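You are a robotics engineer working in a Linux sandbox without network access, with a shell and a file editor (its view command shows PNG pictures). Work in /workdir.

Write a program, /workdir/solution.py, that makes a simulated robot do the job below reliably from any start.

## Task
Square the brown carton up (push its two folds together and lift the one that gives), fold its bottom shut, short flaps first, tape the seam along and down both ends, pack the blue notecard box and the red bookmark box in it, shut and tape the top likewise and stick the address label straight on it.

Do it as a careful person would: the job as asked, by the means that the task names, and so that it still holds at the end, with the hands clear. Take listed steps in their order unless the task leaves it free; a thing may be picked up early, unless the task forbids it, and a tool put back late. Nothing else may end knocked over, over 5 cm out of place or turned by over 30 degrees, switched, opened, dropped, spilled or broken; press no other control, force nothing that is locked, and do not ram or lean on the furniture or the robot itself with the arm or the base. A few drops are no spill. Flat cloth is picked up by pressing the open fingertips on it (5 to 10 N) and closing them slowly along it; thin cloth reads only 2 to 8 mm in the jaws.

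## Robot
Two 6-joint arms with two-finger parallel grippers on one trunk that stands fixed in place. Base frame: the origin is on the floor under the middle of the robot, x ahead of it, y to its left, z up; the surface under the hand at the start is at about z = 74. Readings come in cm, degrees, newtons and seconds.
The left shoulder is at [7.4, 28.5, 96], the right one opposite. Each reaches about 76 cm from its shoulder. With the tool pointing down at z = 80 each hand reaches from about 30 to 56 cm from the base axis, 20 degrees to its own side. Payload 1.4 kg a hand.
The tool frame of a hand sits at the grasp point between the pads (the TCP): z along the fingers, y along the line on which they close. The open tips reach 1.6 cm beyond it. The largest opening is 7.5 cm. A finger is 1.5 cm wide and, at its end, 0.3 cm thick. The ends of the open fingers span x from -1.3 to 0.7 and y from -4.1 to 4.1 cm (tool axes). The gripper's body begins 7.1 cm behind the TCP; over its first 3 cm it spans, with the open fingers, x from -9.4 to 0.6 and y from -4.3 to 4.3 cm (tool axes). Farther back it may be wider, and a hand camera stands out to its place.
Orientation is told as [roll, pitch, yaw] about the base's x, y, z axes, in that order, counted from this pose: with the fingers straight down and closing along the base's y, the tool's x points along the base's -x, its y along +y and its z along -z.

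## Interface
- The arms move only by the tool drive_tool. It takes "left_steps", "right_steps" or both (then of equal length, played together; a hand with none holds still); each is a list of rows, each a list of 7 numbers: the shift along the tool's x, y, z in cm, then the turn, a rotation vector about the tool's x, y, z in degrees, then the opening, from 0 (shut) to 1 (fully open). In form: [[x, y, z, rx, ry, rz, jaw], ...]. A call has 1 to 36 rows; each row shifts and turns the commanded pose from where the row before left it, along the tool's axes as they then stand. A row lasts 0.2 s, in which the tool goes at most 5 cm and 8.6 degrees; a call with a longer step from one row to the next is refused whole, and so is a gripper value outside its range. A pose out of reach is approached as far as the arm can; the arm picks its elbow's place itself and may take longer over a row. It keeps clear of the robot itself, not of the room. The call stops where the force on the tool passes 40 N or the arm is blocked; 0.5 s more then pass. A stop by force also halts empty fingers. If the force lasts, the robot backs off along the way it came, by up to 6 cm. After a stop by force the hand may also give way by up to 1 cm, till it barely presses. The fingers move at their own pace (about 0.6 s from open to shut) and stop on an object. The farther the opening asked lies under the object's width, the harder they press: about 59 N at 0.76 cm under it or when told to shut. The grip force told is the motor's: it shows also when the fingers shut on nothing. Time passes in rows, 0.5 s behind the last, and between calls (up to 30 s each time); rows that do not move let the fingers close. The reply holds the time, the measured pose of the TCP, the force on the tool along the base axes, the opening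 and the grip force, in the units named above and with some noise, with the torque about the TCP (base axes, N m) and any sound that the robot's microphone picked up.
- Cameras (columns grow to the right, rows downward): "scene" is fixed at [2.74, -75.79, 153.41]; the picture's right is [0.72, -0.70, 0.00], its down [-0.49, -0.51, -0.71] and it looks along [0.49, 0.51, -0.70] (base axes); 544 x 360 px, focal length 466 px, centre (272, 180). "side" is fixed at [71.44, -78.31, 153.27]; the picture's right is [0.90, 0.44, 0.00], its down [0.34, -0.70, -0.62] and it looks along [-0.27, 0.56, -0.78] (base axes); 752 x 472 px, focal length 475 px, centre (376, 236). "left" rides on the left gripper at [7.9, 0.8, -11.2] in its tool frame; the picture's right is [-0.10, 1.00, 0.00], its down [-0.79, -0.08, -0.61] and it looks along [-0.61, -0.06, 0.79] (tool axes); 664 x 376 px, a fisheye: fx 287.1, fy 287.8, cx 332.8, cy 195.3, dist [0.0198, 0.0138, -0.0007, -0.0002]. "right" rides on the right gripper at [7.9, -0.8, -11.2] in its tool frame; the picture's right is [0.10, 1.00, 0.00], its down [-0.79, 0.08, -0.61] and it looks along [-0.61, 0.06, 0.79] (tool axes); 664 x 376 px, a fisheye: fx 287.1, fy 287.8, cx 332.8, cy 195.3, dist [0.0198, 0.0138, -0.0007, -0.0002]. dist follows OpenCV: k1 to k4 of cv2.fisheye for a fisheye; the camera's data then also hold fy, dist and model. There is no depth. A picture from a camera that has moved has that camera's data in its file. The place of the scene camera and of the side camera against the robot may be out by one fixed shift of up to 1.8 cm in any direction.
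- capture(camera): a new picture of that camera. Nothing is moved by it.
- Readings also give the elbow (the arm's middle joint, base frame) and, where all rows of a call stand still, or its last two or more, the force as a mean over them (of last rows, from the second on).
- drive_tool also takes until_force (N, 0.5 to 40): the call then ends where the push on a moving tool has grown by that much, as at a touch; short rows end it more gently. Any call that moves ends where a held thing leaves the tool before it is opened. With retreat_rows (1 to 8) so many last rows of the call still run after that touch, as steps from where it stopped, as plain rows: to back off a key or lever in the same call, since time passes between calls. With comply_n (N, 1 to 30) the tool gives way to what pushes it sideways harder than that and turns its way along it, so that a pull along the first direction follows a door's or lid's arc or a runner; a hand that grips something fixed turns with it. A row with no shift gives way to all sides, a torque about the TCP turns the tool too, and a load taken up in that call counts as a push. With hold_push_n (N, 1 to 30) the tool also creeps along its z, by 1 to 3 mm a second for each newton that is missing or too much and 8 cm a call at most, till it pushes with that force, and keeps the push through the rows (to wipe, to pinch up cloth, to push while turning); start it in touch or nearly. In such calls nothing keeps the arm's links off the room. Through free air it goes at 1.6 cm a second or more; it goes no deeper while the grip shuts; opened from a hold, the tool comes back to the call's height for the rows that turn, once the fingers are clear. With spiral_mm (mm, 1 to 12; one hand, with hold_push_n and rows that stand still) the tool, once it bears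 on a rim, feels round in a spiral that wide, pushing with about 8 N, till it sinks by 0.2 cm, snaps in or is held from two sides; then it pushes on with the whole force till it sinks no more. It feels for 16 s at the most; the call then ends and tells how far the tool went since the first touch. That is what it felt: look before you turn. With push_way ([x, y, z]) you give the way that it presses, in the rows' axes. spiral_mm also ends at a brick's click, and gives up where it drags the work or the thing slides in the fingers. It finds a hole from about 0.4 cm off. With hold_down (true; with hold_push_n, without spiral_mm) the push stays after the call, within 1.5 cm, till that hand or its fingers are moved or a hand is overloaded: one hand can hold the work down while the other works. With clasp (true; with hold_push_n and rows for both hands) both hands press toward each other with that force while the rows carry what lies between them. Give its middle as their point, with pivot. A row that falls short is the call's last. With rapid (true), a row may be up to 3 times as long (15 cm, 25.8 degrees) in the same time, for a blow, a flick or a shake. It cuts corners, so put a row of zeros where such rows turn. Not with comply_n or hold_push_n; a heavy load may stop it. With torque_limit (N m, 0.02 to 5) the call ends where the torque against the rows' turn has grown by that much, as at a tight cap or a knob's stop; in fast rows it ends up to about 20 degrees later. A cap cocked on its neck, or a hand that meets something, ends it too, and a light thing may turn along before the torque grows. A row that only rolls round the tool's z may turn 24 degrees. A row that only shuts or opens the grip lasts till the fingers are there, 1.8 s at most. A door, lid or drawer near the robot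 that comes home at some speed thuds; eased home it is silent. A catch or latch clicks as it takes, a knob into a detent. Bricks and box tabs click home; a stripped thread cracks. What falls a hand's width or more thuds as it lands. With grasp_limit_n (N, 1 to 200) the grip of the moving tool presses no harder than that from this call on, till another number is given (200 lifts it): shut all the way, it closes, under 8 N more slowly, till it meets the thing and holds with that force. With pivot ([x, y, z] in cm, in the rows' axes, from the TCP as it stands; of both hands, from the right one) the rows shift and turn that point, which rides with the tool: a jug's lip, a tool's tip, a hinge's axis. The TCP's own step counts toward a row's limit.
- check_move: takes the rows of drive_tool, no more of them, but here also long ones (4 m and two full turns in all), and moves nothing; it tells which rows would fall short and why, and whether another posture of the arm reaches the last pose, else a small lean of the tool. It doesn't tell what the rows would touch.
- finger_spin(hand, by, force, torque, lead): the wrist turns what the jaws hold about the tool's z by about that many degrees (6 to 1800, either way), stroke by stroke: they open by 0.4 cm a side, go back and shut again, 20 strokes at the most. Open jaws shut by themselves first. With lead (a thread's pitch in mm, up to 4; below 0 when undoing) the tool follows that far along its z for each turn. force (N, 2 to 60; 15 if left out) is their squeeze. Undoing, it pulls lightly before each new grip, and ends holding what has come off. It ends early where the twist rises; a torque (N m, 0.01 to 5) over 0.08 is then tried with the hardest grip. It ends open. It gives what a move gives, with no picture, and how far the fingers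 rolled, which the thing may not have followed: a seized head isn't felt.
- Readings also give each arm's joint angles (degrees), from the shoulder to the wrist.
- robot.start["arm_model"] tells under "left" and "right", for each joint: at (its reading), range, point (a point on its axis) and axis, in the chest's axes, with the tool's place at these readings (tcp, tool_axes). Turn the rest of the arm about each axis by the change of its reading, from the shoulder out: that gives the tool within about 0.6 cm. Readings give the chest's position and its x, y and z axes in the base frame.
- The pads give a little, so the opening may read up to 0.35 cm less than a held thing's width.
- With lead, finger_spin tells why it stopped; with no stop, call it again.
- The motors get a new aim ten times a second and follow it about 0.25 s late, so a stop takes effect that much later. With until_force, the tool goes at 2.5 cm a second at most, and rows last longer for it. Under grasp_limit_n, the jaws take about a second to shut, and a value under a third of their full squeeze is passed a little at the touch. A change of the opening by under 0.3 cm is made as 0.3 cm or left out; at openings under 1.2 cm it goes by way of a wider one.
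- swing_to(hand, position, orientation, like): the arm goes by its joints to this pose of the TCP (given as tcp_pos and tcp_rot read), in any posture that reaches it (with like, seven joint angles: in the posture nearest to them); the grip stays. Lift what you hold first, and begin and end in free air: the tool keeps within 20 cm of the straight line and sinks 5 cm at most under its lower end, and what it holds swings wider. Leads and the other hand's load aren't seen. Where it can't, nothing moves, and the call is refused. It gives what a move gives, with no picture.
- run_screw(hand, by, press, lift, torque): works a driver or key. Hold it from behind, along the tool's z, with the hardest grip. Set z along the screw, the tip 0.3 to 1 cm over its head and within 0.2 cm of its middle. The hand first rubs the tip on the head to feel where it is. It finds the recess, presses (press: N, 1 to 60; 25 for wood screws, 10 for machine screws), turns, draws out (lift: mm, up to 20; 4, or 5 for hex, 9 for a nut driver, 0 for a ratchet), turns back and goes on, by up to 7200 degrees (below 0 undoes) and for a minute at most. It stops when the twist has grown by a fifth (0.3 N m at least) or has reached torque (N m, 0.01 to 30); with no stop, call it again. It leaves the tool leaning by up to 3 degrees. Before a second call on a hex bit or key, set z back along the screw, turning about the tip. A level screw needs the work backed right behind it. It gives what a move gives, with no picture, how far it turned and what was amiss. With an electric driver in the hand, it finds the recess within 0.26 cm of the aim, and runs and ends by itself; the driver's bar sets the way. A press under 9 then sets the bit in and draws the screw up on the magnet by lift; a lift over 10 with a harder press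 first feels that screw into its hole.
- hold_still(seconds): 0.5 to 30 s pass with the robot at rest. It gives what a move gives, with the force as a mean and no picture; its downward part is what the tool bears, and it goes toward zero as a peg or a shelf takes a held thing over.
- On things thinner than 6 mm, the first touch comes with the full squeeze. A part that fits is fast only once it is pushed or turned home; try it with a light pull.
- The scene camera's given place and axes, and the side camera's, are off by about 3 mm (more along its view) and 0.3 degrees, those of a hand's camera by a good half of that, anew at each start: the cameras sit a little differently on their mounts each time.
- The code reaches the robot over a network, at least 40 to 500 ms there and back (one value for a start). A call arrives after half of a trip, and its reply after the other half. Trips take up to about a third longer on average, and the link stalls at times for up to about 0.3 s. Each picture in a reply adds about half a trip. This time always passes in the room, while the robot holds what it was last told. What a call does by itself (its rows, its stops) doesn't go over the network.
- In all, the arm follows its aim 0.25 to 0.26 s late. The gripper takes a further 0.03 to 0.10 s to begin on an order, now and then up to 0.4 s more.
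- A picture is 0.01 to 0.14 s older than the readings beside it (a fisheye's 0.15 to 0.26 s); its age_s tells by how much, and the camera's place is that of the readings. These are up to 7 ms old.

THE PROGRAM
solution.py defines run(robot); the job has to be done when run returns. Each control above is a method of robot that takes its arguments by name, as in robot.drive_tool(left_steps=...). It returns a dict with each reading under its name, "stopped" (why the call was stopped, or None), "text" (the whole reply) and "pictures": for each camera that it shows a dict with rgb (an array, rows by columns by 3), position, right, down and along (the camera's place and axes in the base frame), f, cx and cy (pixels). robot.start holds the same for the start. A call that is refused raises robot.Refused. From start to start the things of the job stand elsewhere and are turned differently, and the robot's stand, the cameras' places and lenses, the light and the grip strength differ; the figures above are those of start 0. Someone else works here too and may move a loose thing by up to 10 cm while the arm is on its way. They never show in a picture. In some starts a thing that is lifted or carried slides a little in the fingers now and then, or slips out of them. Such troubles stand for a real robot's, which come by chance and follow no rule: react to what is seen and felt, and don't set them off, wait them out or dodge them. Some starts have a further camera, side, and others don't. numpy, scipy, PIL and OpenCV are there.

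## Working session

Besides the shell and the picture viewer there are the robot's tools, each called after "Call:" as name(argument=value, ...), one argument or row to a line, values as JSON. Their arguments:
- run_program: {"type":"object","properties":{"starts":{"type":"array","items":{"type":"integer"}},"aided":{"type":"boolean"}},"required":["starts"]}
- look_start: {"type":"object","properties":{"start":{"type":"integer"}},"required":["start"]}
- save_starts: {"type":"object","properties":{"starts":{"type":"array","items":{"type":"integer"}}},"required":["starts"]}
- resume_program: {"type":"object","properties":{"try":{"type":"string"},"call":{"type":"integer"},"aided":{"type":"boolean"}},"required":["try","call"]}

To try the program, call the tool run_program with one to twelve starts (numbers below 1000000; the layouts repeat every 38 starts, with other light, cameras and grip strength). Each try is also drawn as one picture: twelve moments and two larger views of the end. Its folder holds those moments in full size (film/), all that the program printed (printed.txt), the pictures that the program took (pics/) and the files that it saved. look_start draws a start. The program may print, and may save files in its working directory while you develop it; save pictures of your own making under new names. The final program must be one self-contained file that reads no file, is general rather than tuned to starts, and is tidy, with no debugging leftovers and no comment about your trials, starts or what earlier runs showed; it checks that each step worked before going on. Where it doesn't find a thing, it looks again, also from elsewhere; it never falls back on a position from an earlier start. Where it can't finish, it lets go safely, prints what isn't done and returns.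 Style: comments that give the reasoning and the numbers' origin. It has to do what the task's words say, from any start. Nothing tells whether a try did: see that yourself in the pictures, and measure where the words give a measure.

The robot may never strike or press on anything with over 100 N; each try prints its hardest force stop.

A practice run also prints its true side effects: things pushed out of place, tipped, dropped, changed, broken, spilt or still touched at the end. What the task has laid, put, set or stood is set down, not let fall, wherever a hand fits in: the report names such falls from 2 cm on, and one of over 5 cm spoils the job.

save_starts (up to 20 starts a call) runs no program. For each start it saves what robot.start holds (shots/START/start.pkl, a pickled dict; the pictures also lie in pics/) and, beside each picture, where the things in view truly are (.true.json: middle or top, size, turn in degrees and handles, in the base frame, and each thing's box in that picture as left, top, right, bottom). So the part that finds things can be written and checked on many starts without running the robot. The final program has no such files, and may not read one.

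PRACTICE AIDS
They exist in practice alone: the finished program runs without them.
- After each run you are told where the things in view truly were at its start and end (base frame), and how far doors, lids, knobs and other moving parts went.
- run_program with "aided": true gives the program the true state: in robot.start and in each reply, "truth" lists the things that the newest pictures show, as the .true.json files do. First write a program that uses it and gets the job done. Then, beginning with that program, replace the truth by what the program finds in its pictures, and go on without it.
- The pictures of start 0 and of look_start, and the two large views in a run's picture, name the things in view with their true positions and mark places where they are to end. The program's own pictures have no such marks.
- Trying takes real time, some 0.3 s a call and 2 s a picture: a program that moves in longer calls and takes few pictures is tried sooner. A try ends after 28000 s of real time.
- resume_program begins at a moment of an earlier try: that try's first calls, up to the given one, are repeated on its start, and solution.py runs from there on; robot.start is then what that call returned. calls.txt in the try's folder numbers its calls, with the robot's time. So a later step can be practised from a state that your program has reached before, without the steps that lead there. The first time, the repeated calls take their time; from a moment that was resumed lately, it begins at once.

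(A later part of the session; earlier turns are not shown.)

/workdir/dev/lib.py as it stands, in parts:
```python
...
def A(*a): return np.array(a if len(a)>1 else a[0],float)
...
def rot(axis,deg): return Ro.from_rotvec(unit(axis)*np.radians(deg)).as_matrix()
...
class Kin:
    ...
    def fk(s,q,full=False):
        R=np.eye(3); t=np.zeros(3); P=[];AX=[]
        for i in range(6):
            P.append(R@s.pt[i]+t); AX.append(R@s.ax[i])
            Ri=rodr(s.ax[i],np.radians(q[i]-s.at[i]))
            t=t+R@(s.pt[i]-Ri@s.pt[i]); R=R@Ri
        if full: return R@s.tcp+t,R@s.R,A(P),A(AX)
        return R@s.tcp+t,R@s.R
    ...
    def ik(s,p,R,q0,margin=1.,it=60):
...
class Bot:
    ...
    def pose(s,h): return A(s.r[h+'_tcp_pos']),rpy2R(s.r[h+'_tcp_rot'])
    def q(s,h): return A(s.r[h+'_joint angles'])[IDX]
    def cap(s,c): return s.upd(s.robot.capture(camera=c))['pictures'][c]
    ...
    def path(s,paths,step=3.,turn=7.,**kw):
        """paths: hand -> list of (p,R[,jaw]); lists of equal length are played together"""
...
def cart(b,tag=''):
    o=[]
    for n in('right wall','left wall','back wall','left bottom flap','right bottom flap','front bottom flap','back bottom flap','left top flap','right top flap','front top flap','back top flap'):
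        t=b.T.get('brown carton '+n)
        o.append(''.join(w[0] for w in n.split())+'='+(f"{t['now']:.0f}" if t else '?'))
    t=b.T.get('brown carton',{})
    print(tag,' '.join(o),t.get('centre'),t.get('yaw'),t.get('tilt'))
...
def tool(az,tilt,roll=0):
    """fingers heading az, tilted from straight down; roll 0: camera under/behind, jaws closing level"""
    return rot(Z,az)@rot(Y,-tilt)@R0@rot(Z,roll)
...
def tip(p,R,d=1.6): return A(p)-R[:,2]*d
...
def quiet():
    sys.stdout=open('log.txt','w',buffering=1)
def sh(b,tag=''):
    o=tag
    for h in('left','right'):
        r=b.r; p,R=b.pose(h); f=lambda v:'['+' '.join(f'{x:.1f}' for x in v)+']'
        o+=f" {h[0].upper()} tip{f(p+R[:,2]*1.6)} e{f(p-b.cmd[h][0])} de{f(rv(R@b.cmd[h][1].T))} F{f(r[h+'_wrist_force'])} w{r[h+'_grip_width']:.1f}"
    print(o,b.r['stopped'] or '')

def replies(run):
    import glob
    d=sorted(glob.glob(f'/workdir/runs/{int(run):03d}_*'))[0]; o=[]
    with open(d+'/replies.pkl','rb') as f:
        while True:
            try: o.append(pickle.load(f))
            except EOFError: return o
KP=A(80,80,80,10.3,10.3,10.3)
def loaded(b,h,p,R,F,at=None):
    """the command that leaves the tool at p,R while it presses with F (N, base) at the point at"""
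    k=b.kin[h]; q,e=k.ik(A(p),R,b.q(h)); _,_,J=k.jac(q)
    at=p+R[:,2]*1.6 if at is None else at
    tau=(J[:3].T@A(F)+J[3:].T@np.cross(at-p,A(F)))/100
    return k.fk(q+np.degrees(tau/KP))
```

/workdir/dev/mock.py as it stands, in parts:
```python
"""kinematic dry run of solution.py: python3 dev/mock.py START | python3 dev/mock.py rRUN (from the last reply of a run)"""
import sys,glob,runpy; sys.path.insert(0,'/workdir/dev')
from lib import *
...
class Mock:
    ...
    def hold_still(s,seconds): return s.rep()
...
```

```bash
cd /workdir
cat > solution.py <<'E'
import sys; sys.path.insert(0,'/workdir/dev')
from lib import *
def run(robot):
    quiet(); b=Bot(robot); b.cmd=[c for r,c in replies(17)][-1]; b.jaw={'left':0,'right':.13}
    c=A(b.T['brown carton']['centre']); c[2]=0; yaw=b.T['brown carton']['yaw']; v=rot(Z,yaw)@X
    RL=tool(yaw,33,-90); RR=tool(yaw+160,35,90)
    PL=c-v*10.5+Z*74.3; H2=c+v*10.5+Z*74.35
    arc=lambda t,r=14.4,o=0: H2+r*(v*np.cos(np.radians(t))+Z*np.sin(np.radians(t)))+o*(v*np.sin(np.radians(t))-Z*np.cos(np.radians(t)))
    pl=tip(PL,RL)
    def step(t,F,r=14.4,o=0,R=RR):
        b.path({'left':[loaded(b,'left',pl,RL,v*max(F,2)-Z*2)],'right':[loaded(b,'right',tip(arc(t,r,o)-Z*.5,R),R,-v*F)]},step=0.8,turn=3); sh(b,str(t)); cart(b)
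    step(18,7); step(26,4); step(34,2); step(42,1,14,.3); step(50,1,13.5,.5)
    b.cap('side')
    RR=tool(yaw+160,50,90)
    step(50,0,13.5,3,RR); robot.hold_still(seconds=2); step(50,0,13.5,4,RR)
    for t in(50,60,70,80,90): step(t,0,12,.5,RR)
    b.cap('side')
    step(90,0,12,5,RR);  robot.hold_still(seconds=2); step(90,0,12,8,RR)
    b.cap('side'); b.cap('scene')
E
python3 dev/mock.py r17
```

```text
mock ok 16
```

Call:
resume_program(
  try="017_start21",
  call=27,
  aided=true,
)

```text
start 21: the program ran to its end; ended at 54 s after 20 calls; force stops 0; side effects: order carton is still touched; picture: runs/018_start21/film.png
truly, at the start (base frame, cm): brown carton middle [46.4, -8.5, 74.2], turned -83.0 degrees; blue notecard box middle [51.0, 19.8, 75.6], turned 103.0 degrees; brown carton inside top [42.2, -9.0, 81.6], turned -83.0 degrees; red bookmark box middle [39.8, 17.4, 75.3], turned -173.0 degrees; address label middle [67.8, 4.6, 81.5], turned -98.0 degrees; brown carton front bottom flap middle [38.0, -9.6, 74.2], turned to 0.0 degrees (shut 90.0, open 0.0); brown carton left bottom flap middle [37.9, -6.3, 74.8], turned to 0.0 degrees (shut 90.0, open 0.0); brown carton back bottom flap middle [39.8, -24.0, 75.1], turned to 0.0 degrees (shut 90.0, open 0.0); brown carton right bottom flap middle [40.6, -27.1, 74.4], turned to -0.0 degrees (shut 90.0, open 0.0); brown carton left wall middle [46.0, -5.3, 74.8], turned to 2.0 degrees (shut 90.0, open 0.0); brown carton back wall middle [48.3, -22.9, 75.1], turned to 178.0 degrees (shut 90.0, open 0.0); brown carton right wall middle [48.7, -26.1, 74.4], turned to 2.0 degrees (shut 90.0, open 0.0); brown carton left top flap middle [54.0, -4.2, 74.8], turned to 0.0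 degrees (shut 90.0, open 0.0); brown carton front top flap middle [54.9, -7.4, 74.2], turned to 0.0 degrees (shut 90.0, open 0.0); brown carton back top flap middle [56.7, -21.8, 75.1], turned to 0.0 degrees (shut 90.0, open 0.0); brown carton right top flap middle [56.7, -25.1, 74.4], turned to -0.0 degrees (shut 90.0, open 0.0)
truly, at the end (base frame, cm): brown carton middle [45.5, -0.9, 74.2], turned -81.0 degrees; blue notecard box middle [51.0, 19.8, 75.6], turned 103.0 degrees; brown carton inside top [41.4, -1.6, 81.6], turned -81.0 degrees; red bookmark box middle [39.7, 17.4, 75.3], turned -173.0 degrees; address label middle [67.8, 4.6, 81.5], turned -98.0 degrees; brown carton left wall middle [45.0, 2.3, 74.8], turned to 2.0 degrees (shut 90.0, open 0.0); brown carton left top flap middle [53.1, 3.5, 74.8], turned to 0.1 degrees (shut 90.0, open 0.0); brown carton left bottom flap middle [37.0, 1.1, 74.8], turned to 0.1 degrees (shut 90.0, open 0.0); brown carton right wall middle [48.2, -18.5, 74.4], turned to 2.0 degrees (shut 90.0, open 0.0); brown carton back wall middle [47.7, -15.3, 75.1], turned to 178.0 degrees (shut 90.0, open 0.0); brown carton front top flap middle [53.9, 0.3, 74.2], turned to 0.1 degrees (shut 90.0, open 0.0); brown carton front bottom flap middle [37.1, -2.2, 74.2], turned to 0.1 degrees (shut 90.0, open 0.0); brown carton right bottom flap middle [40.2, -19.7, 74.5], turned to 0.4 degrees (shut 90.0, open 0.0); brown carton back bottom flap middle [39.3, -16.5, 75.1], turned to -0.1 degrees (shut 90.0, open 0.0); brown carton right top flap middle [56.2, -17.3, 74.5], turned to 0.4 degrees (shut 90.0, open 0.0); brown carton back top flap middle [56.1, -14.0, 75.1], turned to -0.1 degrees (shut 90.0, open 0.0)
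truly, parts that move: brown carton front bottom flap turns from 90 (shut) to 0 (open) degrees: 0 at the start, 0 to 0.1 on the way, 0.1 at the end; brown carton left bottom flap turns from 90 (shut) to 0 (open) degrees: 0 at the start, 0 to 0.1 on the way, 0.1 at the end; brown carton back bottom flap turns from 90 (shut) to 0 (open) degrees: 0 at the start, -0.1 to 0 on the way, -0.1 at the end; brown carton right bottom flap turns from 90 (shut) to 0 (open) degrees: -0 at the start, -0 to 0.4 on the way, 0.4 at the end; brown carton left wall turns from 90 (shut) to 0 (open) degrees: 2 at the start, 2 to 12.9 on the way, 2 at the end; brown carton back wall turns from 90 (shut) to 0 (open) degrees: 178 at the start, 167.1 to 178 on the way, 178 at the end; brown carton right wall turns from 90 (shut) to 0 (open) degrees: 2 at the start, 2 to 12.9 on the way, 2 at the end; brown carton left top flap turns from 90 (shut) to 0 (open) degrees: 0 at the start, 0 to 0.1 on the way, 0.1 at the end
```

```bash
cd /workdir; cat $(ls -d runs/* | tail -1)/log.txt | sed 's/lbf.*btf//; s/ e\[[^]]*\] de\[[^]]*\]//g'
```

```text
18 L tip[43.7 9.2 74.3] F[-0.7 4.9 1.2] w0.0 R tip[48.8 -25.3 78.4] F[1.1 -8.4 -0.3] w0.9 
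 rw=13 lw=13 bw=167 =-0 [45.4, -1.0, 74.7] -82.0 3
26 L tip[43.8 9.3 74.3] F[-0.1 2.9 2.4] w0.0 R tip[49.0 -25.2 80.1] F[2.1 -6.0 -1.0] w0.9 
 rw=10 lw=10 bw=170 =-0 [45.4, -0.9, 75.3] -81.0 6
34 L tip[43.8 9.4 74.3] F[0.1 2.7 2.4] w0.0 R tip[49.2 -24.8 81.7] F[3.8 -7.7 0.2] w0.9 
 rw=10 lw=10 bw=170 =-0 [45.4, -0.8, 75.9] -81.0 9
42 L tip[43.8 9.4 74.3] F[0.2 1.7 2.7] w0.0 R tip[49.6 -24.4 82.8] F[2.7 -7.5 0.2] w0.9 
 rw=10 lw=10 bw=170 =-0 [45.6, -0.7, 76.2] -80.0 11
50 L tip[43.8 9.5 74.3] F[-0.7 3.4 3.3] w0.0 R tip[50.1 -23.9 83.7] F[-0.9 -9.3 2.1] w0.9 
 rw=10 lw=10 bw=170 =-0 [45.8, -0.5, 76.5] -80.0 13
50 L tip[43.8 9.5 74.3] F[0.1 2.5 2.4] w0.0 R tip[49.6 -24.3 82.0] F[2.3 -5.2 0.3] w0.9 
 rw=10 lw=10 bw=170 =-0 [45.6, -0.6, 76.1] -81.0 10
50 L tip[43.7 9.5 74.3] F[-0.7 2.8 2.4] w0.0 R tip[49.1 -24.6 81.3] F[-2.8 -3.1 1.7] w0.9 
 rw=7 lw=7 bw=173 =-0 [45.5, -0.6, 76.0] -81.0 10
50 L tip[43.8 9.5 74.3] F[-0.1 1.0 1.0] w0.0 R tip[47.8 -19.6 82.4] F[3.7 -1.4 -1.4] w1.0 
 rw=2 lw=2 bw=178 =-0 [45.5, -0.9, 74.2] -81.0 0
60 L tip[43.8 9.5 74.3] F[0.2 1.6 1.1] w0.0 R tip[47.6 -17.9 83.7] F[0.5 -0.1 -0.2] w1.0 
 rw=2 lw=2 bw=178 =-0 [45.5, -0.9, 74.2] -81.0 0
70 L tip[43.8 9.5 74.3] F[-0.1 1.5 0.6] w0.0 R tip[47.3 -16.0 84.7] F[-0.2 -0.5 -0.8] w1.0 
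 rw=2 lw=2 bw=178 =-0 [45.5, -0.9, 74.2] -81.0 0
80 L tip[43.9 9.4 74.3] F[0.7 0.2 1.2] w0.0 R tip[47.0 -14.0 85.4] F[0.9 -0.9 0.0] w1.0 
 rw=2 lw=2 bw=178 =-0 [45.5, -0.9, 74.2] -81.0 0
90 L tip[43.9 9.4 74.3] F[0.6 1.2 1.3] w0.0 R tip[46.7 -11.9 85.6] F[3.5 0.3 -0.8] w1.0 
 rw=2 lw=2 bw=178 =-0 [45.5, -0.9, 74.2] -81.0 0
90 L tip[43.9 9.4 74.3] F[0.2 2.5 1.5] w0.0 R tip[47.5 -16.2 86.1] F[-2.1 0.2 0.1] w1.0 
 rw=2 lw=2 bw=178 =-0 [45.5, -0.9, 74.2] -81.0 0
90 L tip[43.9 9.4 74.3] F[0.3 2.2 1.5] w0.0 R tip[47.8 -19.2 86.0] F[0.6 -0.3 -0.4] w1.0 
 rw=2 lw=2 bw=178 =-0 [45.5, -0.9, 74.2] -81.0 0
```

```bash
cd /workdir; cat >> dev/lib.py <<'E'
def follow(b,h,p,R,gain=1.):
    """command that reaches p,R if the present load stays"""
    k=b.kin[h]; qm,_=k.ik(*b.pose(h),b.q(h)); qc,_=k.ik(*b.cmd[h],qm); qd,e=k.ik(A(p),R,qm)
    return k.fk(qd+(qc-qm)*gain)
E
cat > solution.py <<'E'
import sys; sys.path.insert(0,'/workdir/dev')
from lib import *
def run(robot):
    quiet(); b=Bot(robot); b.cmd=[c for r,c in replies(17)][-1]; b.jaw={'left':0,'right':.13}
    c=A(b.T['brown carton']['centre']); c[2]=0; yaw=b.T['brown carton']['yaw']; v=rot(Z,yaw)@X
    RL=tool(yaw,33,-90); RR=tool(yaw+160,35,90)
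    PL=c-v*10.5+Z*74.3; H2=c+v*10.5+Z*74.35
    arc=lambda t,r=14.4,o=0: H2+r*(v*np.cos(np.radians(t))+Z*np.sin(np.radians(t)))+o*(v*np.sin(np.radians(t))-Z*np.cos(np.radians(t)))
    pl=tip(PL,RL)
    def step(t,r=14.4,o=0,R=RR,g=1):
        F=max(2,-A(b.r['right_wrist_force'])@-v)
        b.path({'left':[loaded(b,'left',pl,RL,v*F-Z*2)],'right':[follow(b,'right',tip(arc(t,r,o)-Z*.5-v*.5,R),R,g)]},step=0.8,turn=3); sh(b,str(t)); cart(b)
    for t in(18,26,34,42,50,58,66,74,82,90): step(t,R=tool(yaw+160,35+max(0,t-30)*.4,90))
    b.cap('side'); b.cap('right'); b.cap('left')
    RR=tool(yaw+160,59,90)
    for o in(1,2,3,4,6): step(90,14,o,RR,.5)
    b.cap('side'); b.cap('scene')
E
python3 dev/mock.py r17
```

```text
mock ok 15
```

```bash
cd /workdir; cat solution.py; cat dev/lib.py; ls runs | tail -5
```

```text
import sys; sys.path.insert(0,'/workdir/dev')
from lib import *
def run(robot):
    quiet(); b=Bot(robot); b.cmd=[c for r,c in replies(17)][-1]; b.jaw={'left':0,'right':.13}
    c=A(b.T['brown carton']['centre']); c[2]=0; yaw=b.T['brown carton']['yaw']; v=rot(Z,yaw)@X
    RL=tool(yaw,33,-90); RR=tool(yaw+160,35,90)
    PL=c-v*10.5+Z*74.3; H2=c+v*10.5+Z*74.35
    arc=lambda t,r=14.4,o=0: H2+r*(v*np.cos(np.radians(t))+Z*np.sin(np.radians(t)))+o*(v*np.sin(np.radians(t))-Z*np.cos(np.radians(t)))
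    pl=tip(PL,RL)
    def step(t,r=14.4,o=0,R=RR,g=1):
        F=max(2,-A(b.r['right_wrist_force'])@-v)
        b.path({'left':[loaded(b,'left',pl,RL,v*F-Z*2)],'right':[follow(b,'right',tip(arc(t,r,o)-Z*.5-v*.5,R),R,g)]},step=0.8,turn=3); sh(b,str(t)); cart(b)
    for t in(18,26,34,42,50,58,66,74,82,90): step(t,R=tool(yaw+160,35+max(0,t-30)*.4,90))
    b.cap('side'); b.cap('right'); b.cap('left')
    RR=tool(yaw+160,59,90)
    for o in(1,2,3,4,6): step(90,14,o,RR,.5)
    b.cap('side'); b.cap('scene')
import os, sys, json, pickle, numpy as np, cv2
from scipy.spatial.transform import Rotation as Ro, Slerp
np.set_printoptions(precision=2, suppress=True, linewidth=160)
R0=np.diag([-1.,1,-1])
def A(*a): return np.array(a if len(a)>1 else a[0],float)
def unit(v): v=np.asarray(v,float); return v/np.linalg.norm(v)
def rpy2R(r): return Ro.from_euler('xyz',r,degrees=True).as_matrix()@R0
def R2rpy(R): return Ro.from_matrix(R@R0).as_euler('xyz',degrees=True)
def rot(axis,deg): return Ro.from_rotvec(unit(axis)*np.radians(deg)).as_matrix()
def rv(R): return np.degrees(Ro.from_matrix(R).as_rotvec())
X,Y,Z=np.eye(3)
def frame(z,x=None,y=None):
    z=unit(z)
    if x is not None:
        x=unit(A(x)-z*(z@A(x))); y=np.cross(z,x)
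    else:
        y=unit(A(y)-z*(z@A(y))); x=np.cross(y,z)
    return np.c_[x,y,z]
def rodr(k,a):
    K=np.array([[0,-k[2],k[1]],[k[2],0,-k[0]],[-k[1],k[0],0]])
    return np.eye(3)+np.sin(a)*K+(1-np.cos(a))*K@K
IDX=[0,1,3,4,5,6]
class Kin:
    def __init__(s,m):
        s.at=A(m['at'])[IDX]; s.rng=A(m['range'])[IDX]
        s.pt=A(m['point'])[IDX]+[0,0,96]; s.ax=A(m['axis'])[IDX]; s.ax/=np.linalg.norm(s.ax,axis=1)[:,None]
        s.tcp=A(m['tcp'])+[0,0,96]; s.R=Ro.from_matrix(A(m['tool_axes']).T).as_matrix()
    def fk(s,q,full=False):
        R=np.eye(3); t=np.zeros(3); P=[];AX=[]
        for i in range(6):
            P.append(R@s.pt[i]+t); AX.append(R@s.ax[i])
            Ri=rodr(s.ax[i],np.radians(q[i]-s.at[i]))
            t=t+R@(s.pt[i]-Ri@s.pt[i]); R=R@Ri
        if full: return R@s.tcp+t,R@s.R,A(P),A(AX)
        return R@s.tcp+t,R@s.R
    def jac(s,q):
        p,R,P,AX=s.fk(q,True)
        return p,R,np.r_[np.cross(AX,p-P).T,AX.T]
    def ik(s,p,R,q0,margin=1.,it=60):
        q=A(q0).copy(); W=A(1,1,1,20,20,20)
        for k in range(it):
            pc,Rc,J=s.jac(q)
            e=np.r_[p-pc,np.radians(rv(R@Rc.T))]*W
            if np.linalg.norm(e)<0.01: break
            J=J*W[:,None]
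            d=np.degrees(np.linalg.solve(J.T@J+0.5*np.eye(6),J.T@e))
            d*=min(1,20/max(1e-9,abs(d).max()))
            q=np.clip(q+d,s.rng[:,0]+margin,s.rng[:,1]-margin)
        return q,np.linalg.norm(e)
def project(cam,P):
    d=np.atleast_2d(A(P))-cam['position']
    x,y,z=d@cam['right'],d@cam['down'],d@cam['along']
    if cam.get('model')=='fisheye':
        r=np.hypot(x,y)+1e-12; th=np.arctan2(r,z); k=cam['dist']
        td=th*(1+k[0]*th**2+k[1]*th**4+k[2]*th**6+k[3]*th**8)
        return np.c_[cam['cx']+cam['f']*td*x/r,cam['cy']+cam['fy']*td*y/r]
    return np.c_[cam['cx']+cam['f']*x/z,cam['cy']+cam['f']*y/z]
def rays(cam,uv):
    uv=np.atleast_2d(A(uv))
    x=(uv[:,0]-cam['cx'])/cam['f']; y=(uv[:,1]-cam['cy'])/cam.get('fy',cam['f'])
    if cam.get('model')=='fisheye':
        td=np.hypot(x,y)+1e-12; th=td.copy(); k=cam['dist']
        for _ in range(8): th=td/(1+k[0]*th**2+k[1]*th**4+k[2]*th**6+k[3]*th**8)
        x,y,z=np.sin(th)*x/td,np.sin(th)*y/td,np.cos(th)
    else: z=np.ones_like(x)
    d=np.outer(x,cam['right'])+np.outer(y,cam['down'])+np.outer(z,cam['along'])
    return d/np.linalg.norm(d,axis=1)[:,None]
def onplane(cam,uv,z):
    d=rays(cam,uv); return cam['position']+d*((z-cam['position'][2])/d[:,2])[:,None]
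def loadcam(path):
    c=json.load(open(path+'.json'))
    c={k:(A(v) if isinstance(v,list) else v) for k,v in c.items()}
    c['rgb']=cv2.imread(path+'.png')[:,:,::-1].copy(); return c
def warp(cam,o,u,v,w,h,ppc):
    """picture of the plane o+a*u+b*v, a in 0..w (columns), b in 0..h (rows)"""
    a,b=np.meshgrid(np.arange(int(w*ppc))/ppc,np.arange(int(h*ppc))/ppc)
    P=A(o)+a.reshape(-1,1)*A(u)+b.reshape(-1,1)*A(v)
    m=project(cam,P).reshape(a.shape+(2,)).astype('f4')
    return cv2.remap(cam['rgb'],m[...,0],m[...,1],cv2.INTER_CUBIC)
def save(p,im): cv2.imwrite(p,np.ascontiguousarray(im[:,:,::-1]))
class Bot:
    def __init__(s,robot,model=None):
        s.robot=robot; s.r=robot.start; s.n=0
        model=robot.start.get('arm_model') or pickle.load(open('/workdir/shots/0/start.pkl','rb'))['arm_model']
        s.kin={h:Kin(model[h]) for h in('left','right')}
        s.cmd={h:s.pose(h) for h in s.kin}
        s.jaw={h:min(1,s.r[h+'_grip_width']/7.5) for h in s.kin}
        s.T={}; s.upd(s.r)
    def upd(s,r):
        for t in r.get('truth',[]): s.T[t['name']]=t
        if 't' in r: s.r=r
        if os.getcwd().startswith('/workdir/runs'):
            with open('replies.pkl','ab') as f: pickle.dump(({k:v for k,v in r.items() if k not in('pictures','text')},dict(s.cmd)),f)
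        return r
    def pose(s,h): return A(s.r[h+'_tcp_pos']),rpy2R(s.r[h+'_tcp_rot'])
    def q(s,h): return A(s.r[h+'_joint angles'])[IDX]
    def cap(s,c): return s.upd(s.robot.capture(camera=c))['pictures'][c]
    def show(s,tag='',hands=('left','right')):
        for h in hands:
            r=s.r; print(f"{tag} t={r['t']} {h[0]} p={A(r[h+'_tcp_pos'])} r={A(r[h+'_tcp_rot'])} err={s.pose(h)[0]-s.cmd[h][0]} F={A(r[h+'_wrist_force'])} w={r[h+'_grip_width']} q={s.q(h)}", r['stopped'] or '')
    def swing(s,h,p,R,like=None):
        kw={} if like is None else {'like':[float(v) for v in np.insert(like,2,0)]}
        s.upd(s.robot.swing_to(hand=h,position=[float(v) for v in p],orientation=[float(v) for v in R2rpy(R)],**kw))
        s.cmd[h]=(A(p),R); return s.r
    def path(s,paths,step=3.,turn=7.,**kw):
        """paths: hand -> list of (p,R[,jaw]); lists of equal length are played together"""
        hs=list(paths); n=len(paths[hs[0]]); seq={h:[] for h in hs}
        cur={h:(s.cmd[h][0],s.cmd[h][1],s.jaw[h]) for h in hs}
        for i in range(n):
            nxt={h:(A(paths[h][i][0]),paths[h][i][1],paths[h][i][2] if len(paths[h][i])>2 else cur[h][2]) for h in hs}
            k=max(1,max(int(np.ceil(max(np.linalg.norm(nxt[h][0]-cur[h][0])/step,np.linalg.norm(rv(cur[h][1].T@nxt[h][1]))/turn)-1e-6)) for h in hs))
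            for h in hs:
                w=Ro.from_matrix(cur[h][1].T@nxt[h][1]).as_rotvec()
                for j in range(1,k+1):
                    seq[h].append((cur[h][0]+(nxt[h][0]-cur[h][0])*j/k,cur[h][1]@Ro.from_rotvec(w*j/k).as_matrix(),nxt[h][2]))
            cur=nxt
        N=len(seq[hs[0]])
        for h in hs:
            q=s.q(h)
            for i,(p2,R2,j) in enumerate(seq[h]):
                q,e=s.kin[h].ik(p2,R2,q)
                if e>0.1: raise Exception(f'unreachable {h} row {i}/{N} p={p2} q={q} e={e:.2f}')
        for a in range(0,N,36):
            args={}
            for h in hs:
                p,R=s.cmd[h]; rows=[]
                for p2,R2,j in seq[h][a:a+36]:
                    rows.append([float(v) for v in(*(R.T@(p2-p)),*rv(R.T@R2),j)]); p,R=p2,R2
                args[h+'_steps']=rows; s.cmd[h]=(p,R); s.jaw[h]=j
            r=s.upd(s.robot.drive_tool(**args,**kw))
            short=[k for k in r if 'short' in k]
            if short: print('SHORT',[(k,r[k]) for k in short])
            if r['stopped'] or short:
                for h in hs: s.cmd[h]=s.pose(h)
                break
        return s.r
    def go(s,h,p=None,R=None,jaw=None,**kw):
        return s.path({h:[(s.cmd[h][0] if p is None else p,s.cmd[h][1] if R is None else R,s.jaw[h] if jaw is None else jaw)]},**kw)
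CAMP={'left':A(7.9,0.8,-11.2),'right':A(7.9,-0.8,-11.2)}
CAMA={'left':unit([-0.61,-0.06,0.79]),'right':unit([-0.61,0.06,0.79])}
def view_pose(b,h,campos,target,rolls=range(-180,180,15),q0=None,a=None):
    """tool pose that puts the hand camera at campos, looking at target; best roll by joint margins"""
    k=b.kin[h]; al=unit(A(target)-A(campos)); best=None
    a=unit([-0.25,0,0.97]) if a is None else a; F=frame(a,y=Y)
    base=frame(al,y=np.cross(Z,al) if abs(al[2])<0.99 else Y)
    for r in rolls:
        R=rot(al,r)@base@F.T; p=A(campos)-R@CAMP[h]
        sh=A(6,30 if h=='left' else -30); az=np.degrees(np.arctan2(p[1]-sh[1],p[0]-sh[0]))*(-1 if h=='left' else 1)
        q,e=k.ik(p,R,A(az,20,90,20,90,0))
        if e<0.05:
            m=np.minimum(q-k.rng[:,0],k.rng[:,1]-q).min()
            sc=min(m,20)-abs(r)*0.05
            if best is None or sc>best[0]: best=(sc,p,R,q,r)
    return best
def look(cam,target,fov,n=400,up=Z):
    """pinhole re-rendering of a picture, centred on target"""
    al=unit(A(target)-cam['position']); r=unit(np.cross(al,up)); d=np.cross(al,r)
    w=2*np.tan(np.radians(fov/2))
    return warp(cam,cam['position']+al-(r+d)*w/2,r,d,w*1.0001,w*1.0001,n/w)[:n,:n]
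def tile(ims,nc):
    h=max(i.shape[0] for i in ims); w=max(i.shape[1] for i in ims); nr=-(-len(ims)//nc)
    o=np.zeros((h*nr,w*nc,3),'u1')
    for k,i in enumerate(ims): o[k//nc*h:k//nc*h+i.shape[0],k%nc*w:k%nc*w+i.shape[1]]=i
    return o
def pics(run,cam='*'):
    import glob
    d=sorted(glob.glob(f'/workdir/runs/{int(run):03d}_*'))[0]
    return [loadcam(f[:-4]) for f in sorted(glob.glob(f'{d}/pics/[0-9]*_{cam}.png'))]
def cart(b,tag=''):
    o=[]
    for n in('right wall','left wall','back wall','left bottom flap','right bottom flap','front bottom flap','back bottom flap','left top flap','right top flap','front top flap','back top flap'):
        t=b.T.get('brown carton '+n)
        o.append(''.join(w[0] for w in n.split())+'='+(f"{t['now']:.0f}" if t else '?'))
    t=b.T.get('brown carton',{})
    print(tag,' '.join(o),t.get('centre'),t.get('yaw'),t.get('tilt'))
SH={'left':A(6,30,96),'right':A(6,-30,96)}
def seed(h,p):
    az=np.degrees(np.arctan2(p[1]-SH[h][1],p[0]-SH[h][0]))*(-1 if h=='left' else 1)
    return A(az,40,80,30,90,0)
def dirv(az,tilt):
    """tool z: heading az (deg from +x), tilt from straight down"""
    a,t=np.radians([az,tilt]); return A(np.sin(t)*np.cos(a),np.sin(t)*np.sin(a),-np.cos(t))
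def tool(az,tilt,roll=0):
    """fingers heading az, tilted from straight down; roll 0: camera under/behind, jaws closing level"""
    return rot(Z,az)@rot(Y,-tilt)@R0@rot(Z,roll)
def solve(b,h,p,R):
    k=b.kin[h]; best=None
    for r6 in(0,80,-80):
        q0=seed(h,p); q0[5]=r6
        q,e=k.ik(A(p),R,q0)
        if e<0.05: return q
    return None
def tip(p,R,d=1.6): return A(p)-R[:,2]*d
def sw(b,h,p,R):
    q=solve(b,h,p,R)
    if q is None: raise Exception(f'no ik {h} {p}')
    return b.swing(h,p,R,q)
def quiet():
    sys.stdout=open('log.txt','w',buffering=1)
def sh(b,tag=''):
    o=tag
    for h in('left','right'):
        r=b.r; p,R=b.pose(h); f=lambda v:'['+' '.join(f'{x:.1f}' for x in v)+']'
        o+=f" {h[0].upper()} tip{f(p+R[:,2]*1.6)} e{f(p-b.cmd[h][0])} de{f(rv(R@b.cmd[h][1].T))} F{f(r[h+'_wrist_force'])} w{r[h+'_grip_width']:.1f}"
    print(o,b.r['stopped'] or '')

def replies(run):
    import glob
    d=sorted(glob.glob(f'/workdir/runs/{int(run):03d}_*'))[0]; o=[]
    with open(d+'/replies.pkl','rb') as f:
        while True:
            try: o.append(pickle.load(f))
            except EOFError: return o
KP=A(80,80,80,10.3,10.3,10.3)
def loaded(b,h,p,R,F,at=None):
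    """the command that leaves the tool at p,R while it presses with F (N, base) at the point at"""
    k=b.kin[h]; q,e=k.ik(A(p),R,b.q(h)); _,_,J=k.jac(q)
    at=p+R[:,2]*1.6 if at is None else at
    tau=(J[:3].T@A(F)+J[3:].T@np.cross(at-p,A(F)))/100
    return k.fk(q+np.degrees(tau/KP))
def follow(b,h,p,R,gain=1.):
    """command that reaches p,R if the present load stays"""
    k=b.kin[h]; qm,_=k.ik(*b.pose(h),b.q(h)); qc,_=k.ik(*b.cmd[h],qm); qd,e=k.ik(A(p),R,qm)
    return k.fk(qd+(qc-qm)*gain)
014_start29
015_start29
016_start21
017_start21
018_start21
```

```bash
cd /workdir; cat dev/mock.py; cat shots/21/pics/000_scene.true.json | head -150
```

```text
"""kinematic dry run of solution.py: python3 dev/mock.py START | python3 dev/mock.py rRUN (from the last reply of a run)"""
import sys,glob,runpy; sys.path.insert(0,'/workdir/dev')
from lib import *
import lib
class Refused(Exception): pass
class Mock:
    Refused=Refused
    def __init__(s,arg):
        run=arg.startswith('r')
        st=pickle.load(open(f'/workdir/shots/{0 if run else int(arg)%38}/start.pkl','rb'))
        s.kin={h:Kin(st['arm_model'][h]) for h in('left','right')}; s.pics=st['pictures']
        if run:
            a=arg[1:].split(':'); rs=[r for r,c in replies(a[0]) if 't' in r]
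            st={**st,**rs[int(a[1]) if len(a)>1 else -1]}
        else: st['truth']=[t for f in glob.glob(f'/workdir/shots/{int(arg)%38}/pics/*.true.json') for t in json.load(open(f))['things']]
        s.start=st; s.r=dict(st); s.q={h:A(st[h+'_joint angles'])[IDX] for h in s.kin}; s.n=0
    def rep(s):
        s.n+=1; s.r=dict(s.r); s.r['t']+=1
        for h in s.kin:
            p,R=s.kin[h].fk(s.q[h]); s.r[h+'_tcp_pos']=list(p); s.r[h+'_tcp_rot']=list(R2rpy(R)); s.r[h+'_joint angles']=list(np.insert(s.q[h],2,0))
        s.r['pictures']={}; s.r['stopped']=None; return s.r
    def drive_tool(s,left_steps=None,right_steps=None,rapid=False,**kw):
        for h,rows in(('left',left_steps),('right',right_steps)):
            if rows is None: continue
            assert 1<=len(rows)<=36
            p,R=s.kin[h].fk(s.q[h])
            for r in rows:
                r=A(r); assert np.linalg.norm(r[:3])<=5*(3 if rapid else 1) and np.linalg.norm(r[3:6])<=8.6*(3 if rapid else 1) and 0<=r[6]<=1,r
                p=p+R@r[:3]; R=R@Ro.from_rotvec(r[3:6],degrees=True).as_matrix()
                s.q[h],e=s.kin[h].ik(p,R,s.q[h],0)
                if e>0.3: print('MOCK short',h,p,s.q[h],file=sys.stderr)
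            s.r[h+'_grip_width']=7.5*r[6]
        return s.rep()
    def swing_to(s,hand,position,orientation,like=None):
        s.q[hand],e=s.kin[hand].ik(A(position),rpy2R(orientation),A(like)[IDX] if like else seed(hand,position))
        return s.rep()
    def hold_still(s,seconds): return s.rep()
    def capture(s,camera): return {'pictures':{camera:s.pics[camera]},'stopped':None}
if __name__=='__main__':
    os.makedirs('/tmp/mock',exist_ok=True); os.chdir('/tmp/mock')
    m=Mock(sys.argv[1]); runpy.run_path('/workdir/solution.py')['run'](m); print('mock ok',m.n,file=sys.stderr)
{"time_s": 0.0, "things": [{"name": "brown carton", "centre": [46.4, -8.5, 74.2], "size": [21.0, 9.6, 0.4], "yaw": -83.0, "tilt": 0, "foot_top_z": [74.0, 74.3]}, {"name": "blue notecard box", "centre": [51.0, 19.8, 75.6], "size": [5.4, 9.6, 3.2], "yaw": 103.0, "tilt": 0, "foot_top_z": [74.0, 77.2], "box": [232, 128, 272, 155]}, {"name": "brown carton inside", "top": [42.2, -9.0, 81.6], "size": [19.8, 13.3], "yaw": -83.0}, {"name": "red bookmark box", "centre": [39.8, 17.4, 75.3], "size": [4.6, 12.0, 2.6], "yaw": -173.0, "tilt": 0, "foot_top_z": [74.0, 76.6], "box": [199, 134, 224, 170]}, {"name": "address label", "centre": [67.8, 4.6, 81.5], "size": [6.4, 9.6, 0.0], "yaw": -98.0, "tilt": 0, "foot_top_z": [81.4, 81.6], "box": [307, 144, 349, 160]}, {"name": "brown carton front bottom flap", "centre": [38.0, -9.6, 74.2], "handles": [[34.7, -6.6, 74.2]], "moves": "turns", "axis": [-0.13, 0.99, 0.0], "pivot": [41.6, -9.1, 74.2], "now": 0.0, "shut_open": [90.0, 0.0], "box": [186, 200, 227, 243]}, {"name": "brown carton left bottom flap", "centre": [37.9, -6.3, 74.8], "handles": [[35.4, -9.0, 74.9]], "moves": "turns", "axis": [0.13, -0.99, 0.03], "pivot": [41.6, -5.8, 74.8], "now": 0.0, "shut_open":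 [90.0, 0.0], "box": [187, 193, 229, 241]}, {"name": "brown carton back bottom flap", "centre": [39.8, -24.0, 75.1], "handles": [[37.4, -27.7, 75.1]], "moves": "turns", "axis": [0.13, -0.99, 0.0], "pivot": [43.5, -23.5, 75.1], "now": 0.0, "shut_open": [90.0, 0.0], "box": [193, 236, 249, 330]}, {"name": "brown carton right bottom flap", "centre": [40.6, -27.1, 74.4], "handles": [[37.5, -25.2, 74.3]], "moves": "turns", "axis": [-0.13, 0.99, -0.03], "pivot": [44.3, -26.7, 74.4], "now": -0.0, "shut_open": [90.0, 0.0], "box": [210, 320, 249, 331]}, {"name": "brown carton left wall", "centre": [46.0, -5.3, 74.8], "moves": "turns", "axis": [-0.99, -0.13, 0.0], "pivot": [46.9, -12.5, 74.9], "now": 2.0, "shut_open": [90.0, 0.0], "box": [217, 186, 269, 234]}, {"name": "brown carton back wall", "centre": [48.3, -22.9, 75.1], "moves": "turns", "axis": [-0.99, -0.13, 0.0], "pivot": [49.6, -33.3, 74.9], "now": 178.0, "shut_open": [90.0, 0.0], "box": [227, 226, 302, 322]}, {"name": "brown carton right wall", "centre": [48.7, -26.1, 74.4], "moves": "turns", "axis": [-0.99, -0.13, 0.0], "pivot": [47.8, -18.9, 74.3], "now": 2.0, "shut_open": [90.0, 0.0], "box": [252, 310, 300, 322]}, {"name": "brown carton left top flap", "centre": [54.0, -4.2, 74.8], "handles": [[56.9, -3.9, 74.8]], "moves": "turns", "axis": [-0.13, 0.99, -0.03], "pivot": [50.4, -4.7, 74.8], "now": 0.0, "shut_open": [90.0, 0.0], "box": [254, 181, 301, 226]}, {"name": "brown carton front top flap", "centre": [54.9, -7.4, 74.2], "handles": [[57.7, -7.1, 74.2]], "moves": "turns", "axis": [0.13, -0.99, 0.0], "pivot": [51.2, -7.9, 74.2], "now": 0.0, "shut_open": [90.0, 0.0], "box": [272, 182, 302, 227]}, {"name": "brown carton back top flap", "centre": [56.7, -21.8, 75.1], "handles": [[59.5, -21.4, 75.1]], "moves": "turns", "axis":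 [-0.13, 0.99, 0.0], "pivot": [53.0, -22.3, 75.1], "now": 0.0, "shut_open": [90.0, 0.0], "box": [272, 220, 339, 307]}, {"name": "brown carton right top flap", "centre": [56.7, -25.1, 74.4], "handles": [[59.6, -24.7, 74.4]], "moves": "turns", "axis": [0.13, -0.99, 0.03], "pivot": [53.1, -25.5, 74.4], "now": -0.0, "shut_open": [90.0, 0.0], "box": [302, 299, 337, 308]}]}
```

Call:
resume_program(
  try="017_start21",
  call=27,
  aided=true,
)

```text
start 21: the program ran to its end; ended at 47 s after 20 calls; force stops 0; side effects: order carton right is still touched; order carton left is still touched; picture: runs/019_start21/film.png
truly, at the start (base frame, cm): brown carton middle [46.4, -8.5, 74.2], turned -83.0 degrees; blue notecard box middle [51.0, 19.8, 75.6], turned 103.0 degrees; brown carton inside top [42.2, -9.0, 81.6], turned -83.0 degrees; red bookmark box middle [39.8, 17.4, 75.3], turned -173.0 degrees; address label middle [67.8, 4.6, 81.5], turned -98.0 degrees; brown carton front bottom flap middle [38.0, -9.6, 74.2], turned to 0.0 degrees (shut 90.0, open 0.0); brown carton left bottom flap middle [37.9, -6.3, 74.8], turned to 0.0 degrees (shut 90.0, open 0.0); brown carton back bottom flap middle [39.8, -24.0, 75.1], turned to 0.0 degrees (shut 90.0, open 0.0); brown carton right bottom flap middle [40.6, -27.1, 74.4], turned to -0.0 degrees (shut 90.0, open 0.0); brown carton left wall middle [46.0, -5.3, 74.8], turned to 2.0 degrees (shut 90.0, open 0.0); brown carton back wall middle [48.3, -22.9, 75.1], turned to 178.0 degrees (shut 90.0, open 0.0); brown carton right wall middle [48.7, -26.1, 74.4], turned to 2.0 degrees (shut 90.0, open 0.0); brown carton left top flap middle [54.0, -4.2, 74.8], turned to 0.0 degrees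 (shut 90.0, open 0.0); brown carton front top flap middle [54.9, -7.4, 74.2], turned to 0.0 degrees (shut 90.0, open 0.0); brown carton back top flap middle [56.7, -21.8, 75.1], turned to 0.0 degrees (shut 90.0, open 0.0); brown carton right top flap middle [56.7, -25.1, 74.4], turned to -0.0 degrees (shut 90.0, open 0.0)
truly, at the end (base frame, cm): brown carton middle [45.2, -1.0, 74.7], turned -83.0 degrees; blue notecard box middle [51.0, 19.8, 75.6], turned 103.0 degrees; red bookmark box middle [39.7, 17.4, 75.3], turned -173.0 degrees; address label middle [67.8, 4.6, 81.5], turned -98.0 degrees; brown carton left wall middle [44.2, 6.7, 81.3], turned to 65.1 degrees (shut 90.0, open 0.0); brown carton right wall middle [46.9, -14.4, 81.8], turned to 65.1 degrees (shut 90.0, open 0.0); brown carton left bottom flap middle [36.2, 5.7, 81.3], turned to 0.0 degrees (shut 90.0, open 0.0); brown carton left top flap middle [52.3, 7.8, 81.3], turned to 0.0 degrees (shut 90.0, open 0.0); brown carton right top flap middle [55.0, -13.4, 81.8], turned to -0.0 degrees (shut 90.0, open 0.0); brown carton right bottom flap middle [38.9, -15.5, 81.7], turned to 0.0 degrees (shut 90.0, open 0.0); brown carton back wall middle [45.9, -6.7, 88.4], turned to 114.9 degrees (shut 90.0, open 0.0); brown carton front bottom flap middle [36.8, -2.1, 74.7], turned to 0.1 degrees (shut 90.0, open 0.0); brown carton front top flap middle [53.7, 0.0, 74.7], turned to 0.1 degrees (shut 90.0, open 0.0); brown carton back top flap middle [54.4, -5.6, 88.4], turned to -0.0 degrees (shut 90.0, open 0.0); brown carton back bottom flap middle [37.5, -7.7, 88.4], turned to 0.0 degrees (shut 90.0, open 0.0); label feeder middle [71.2, 4.1, 77.7], turned -98.0 degrees
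truly, parts that move: brown carton front bottom flap turns from 90 (shut) to 0 (open) degrees: 0 at the start, 0 to 0.1 on the way, 0.1 at the end; brown carton left bottom flap turns from 90 (shut) to 0 (open) degrees: 0 at the start, 0 to 0 on the way, 0 at the end; brown carton back bottom flap turns from 90 (shut) to 0 (open) degrees: 0 at the start, 0 to 0 on the way, 0 at the end; brown carton right bottom flap turns from 90 (shut) to 0 (open) degrees: -0 at the start, -0 to -0 on the way, 0 at the end; brown carton left wall turns from 90 (shut) to 0 (open) degrees: 2 at the start, 2 to 92.2 on the way, 65.1 at the end; brown carton back wall turns from 90 (shut) to 0 (open) degrees: 178 at the start, 87.8 to 178 on the way, 114.9 at the end; brown carton right wall turns from 90 (shut) to 0 (open) degrees: 2 at the start, 2 to 92.2 on the way, 65.1 at the end; brown carton left top flap turns from 90 (shut) to 0 (open) degrees: 0 at the start, 0 to 0 on the way, 0 at the end
```

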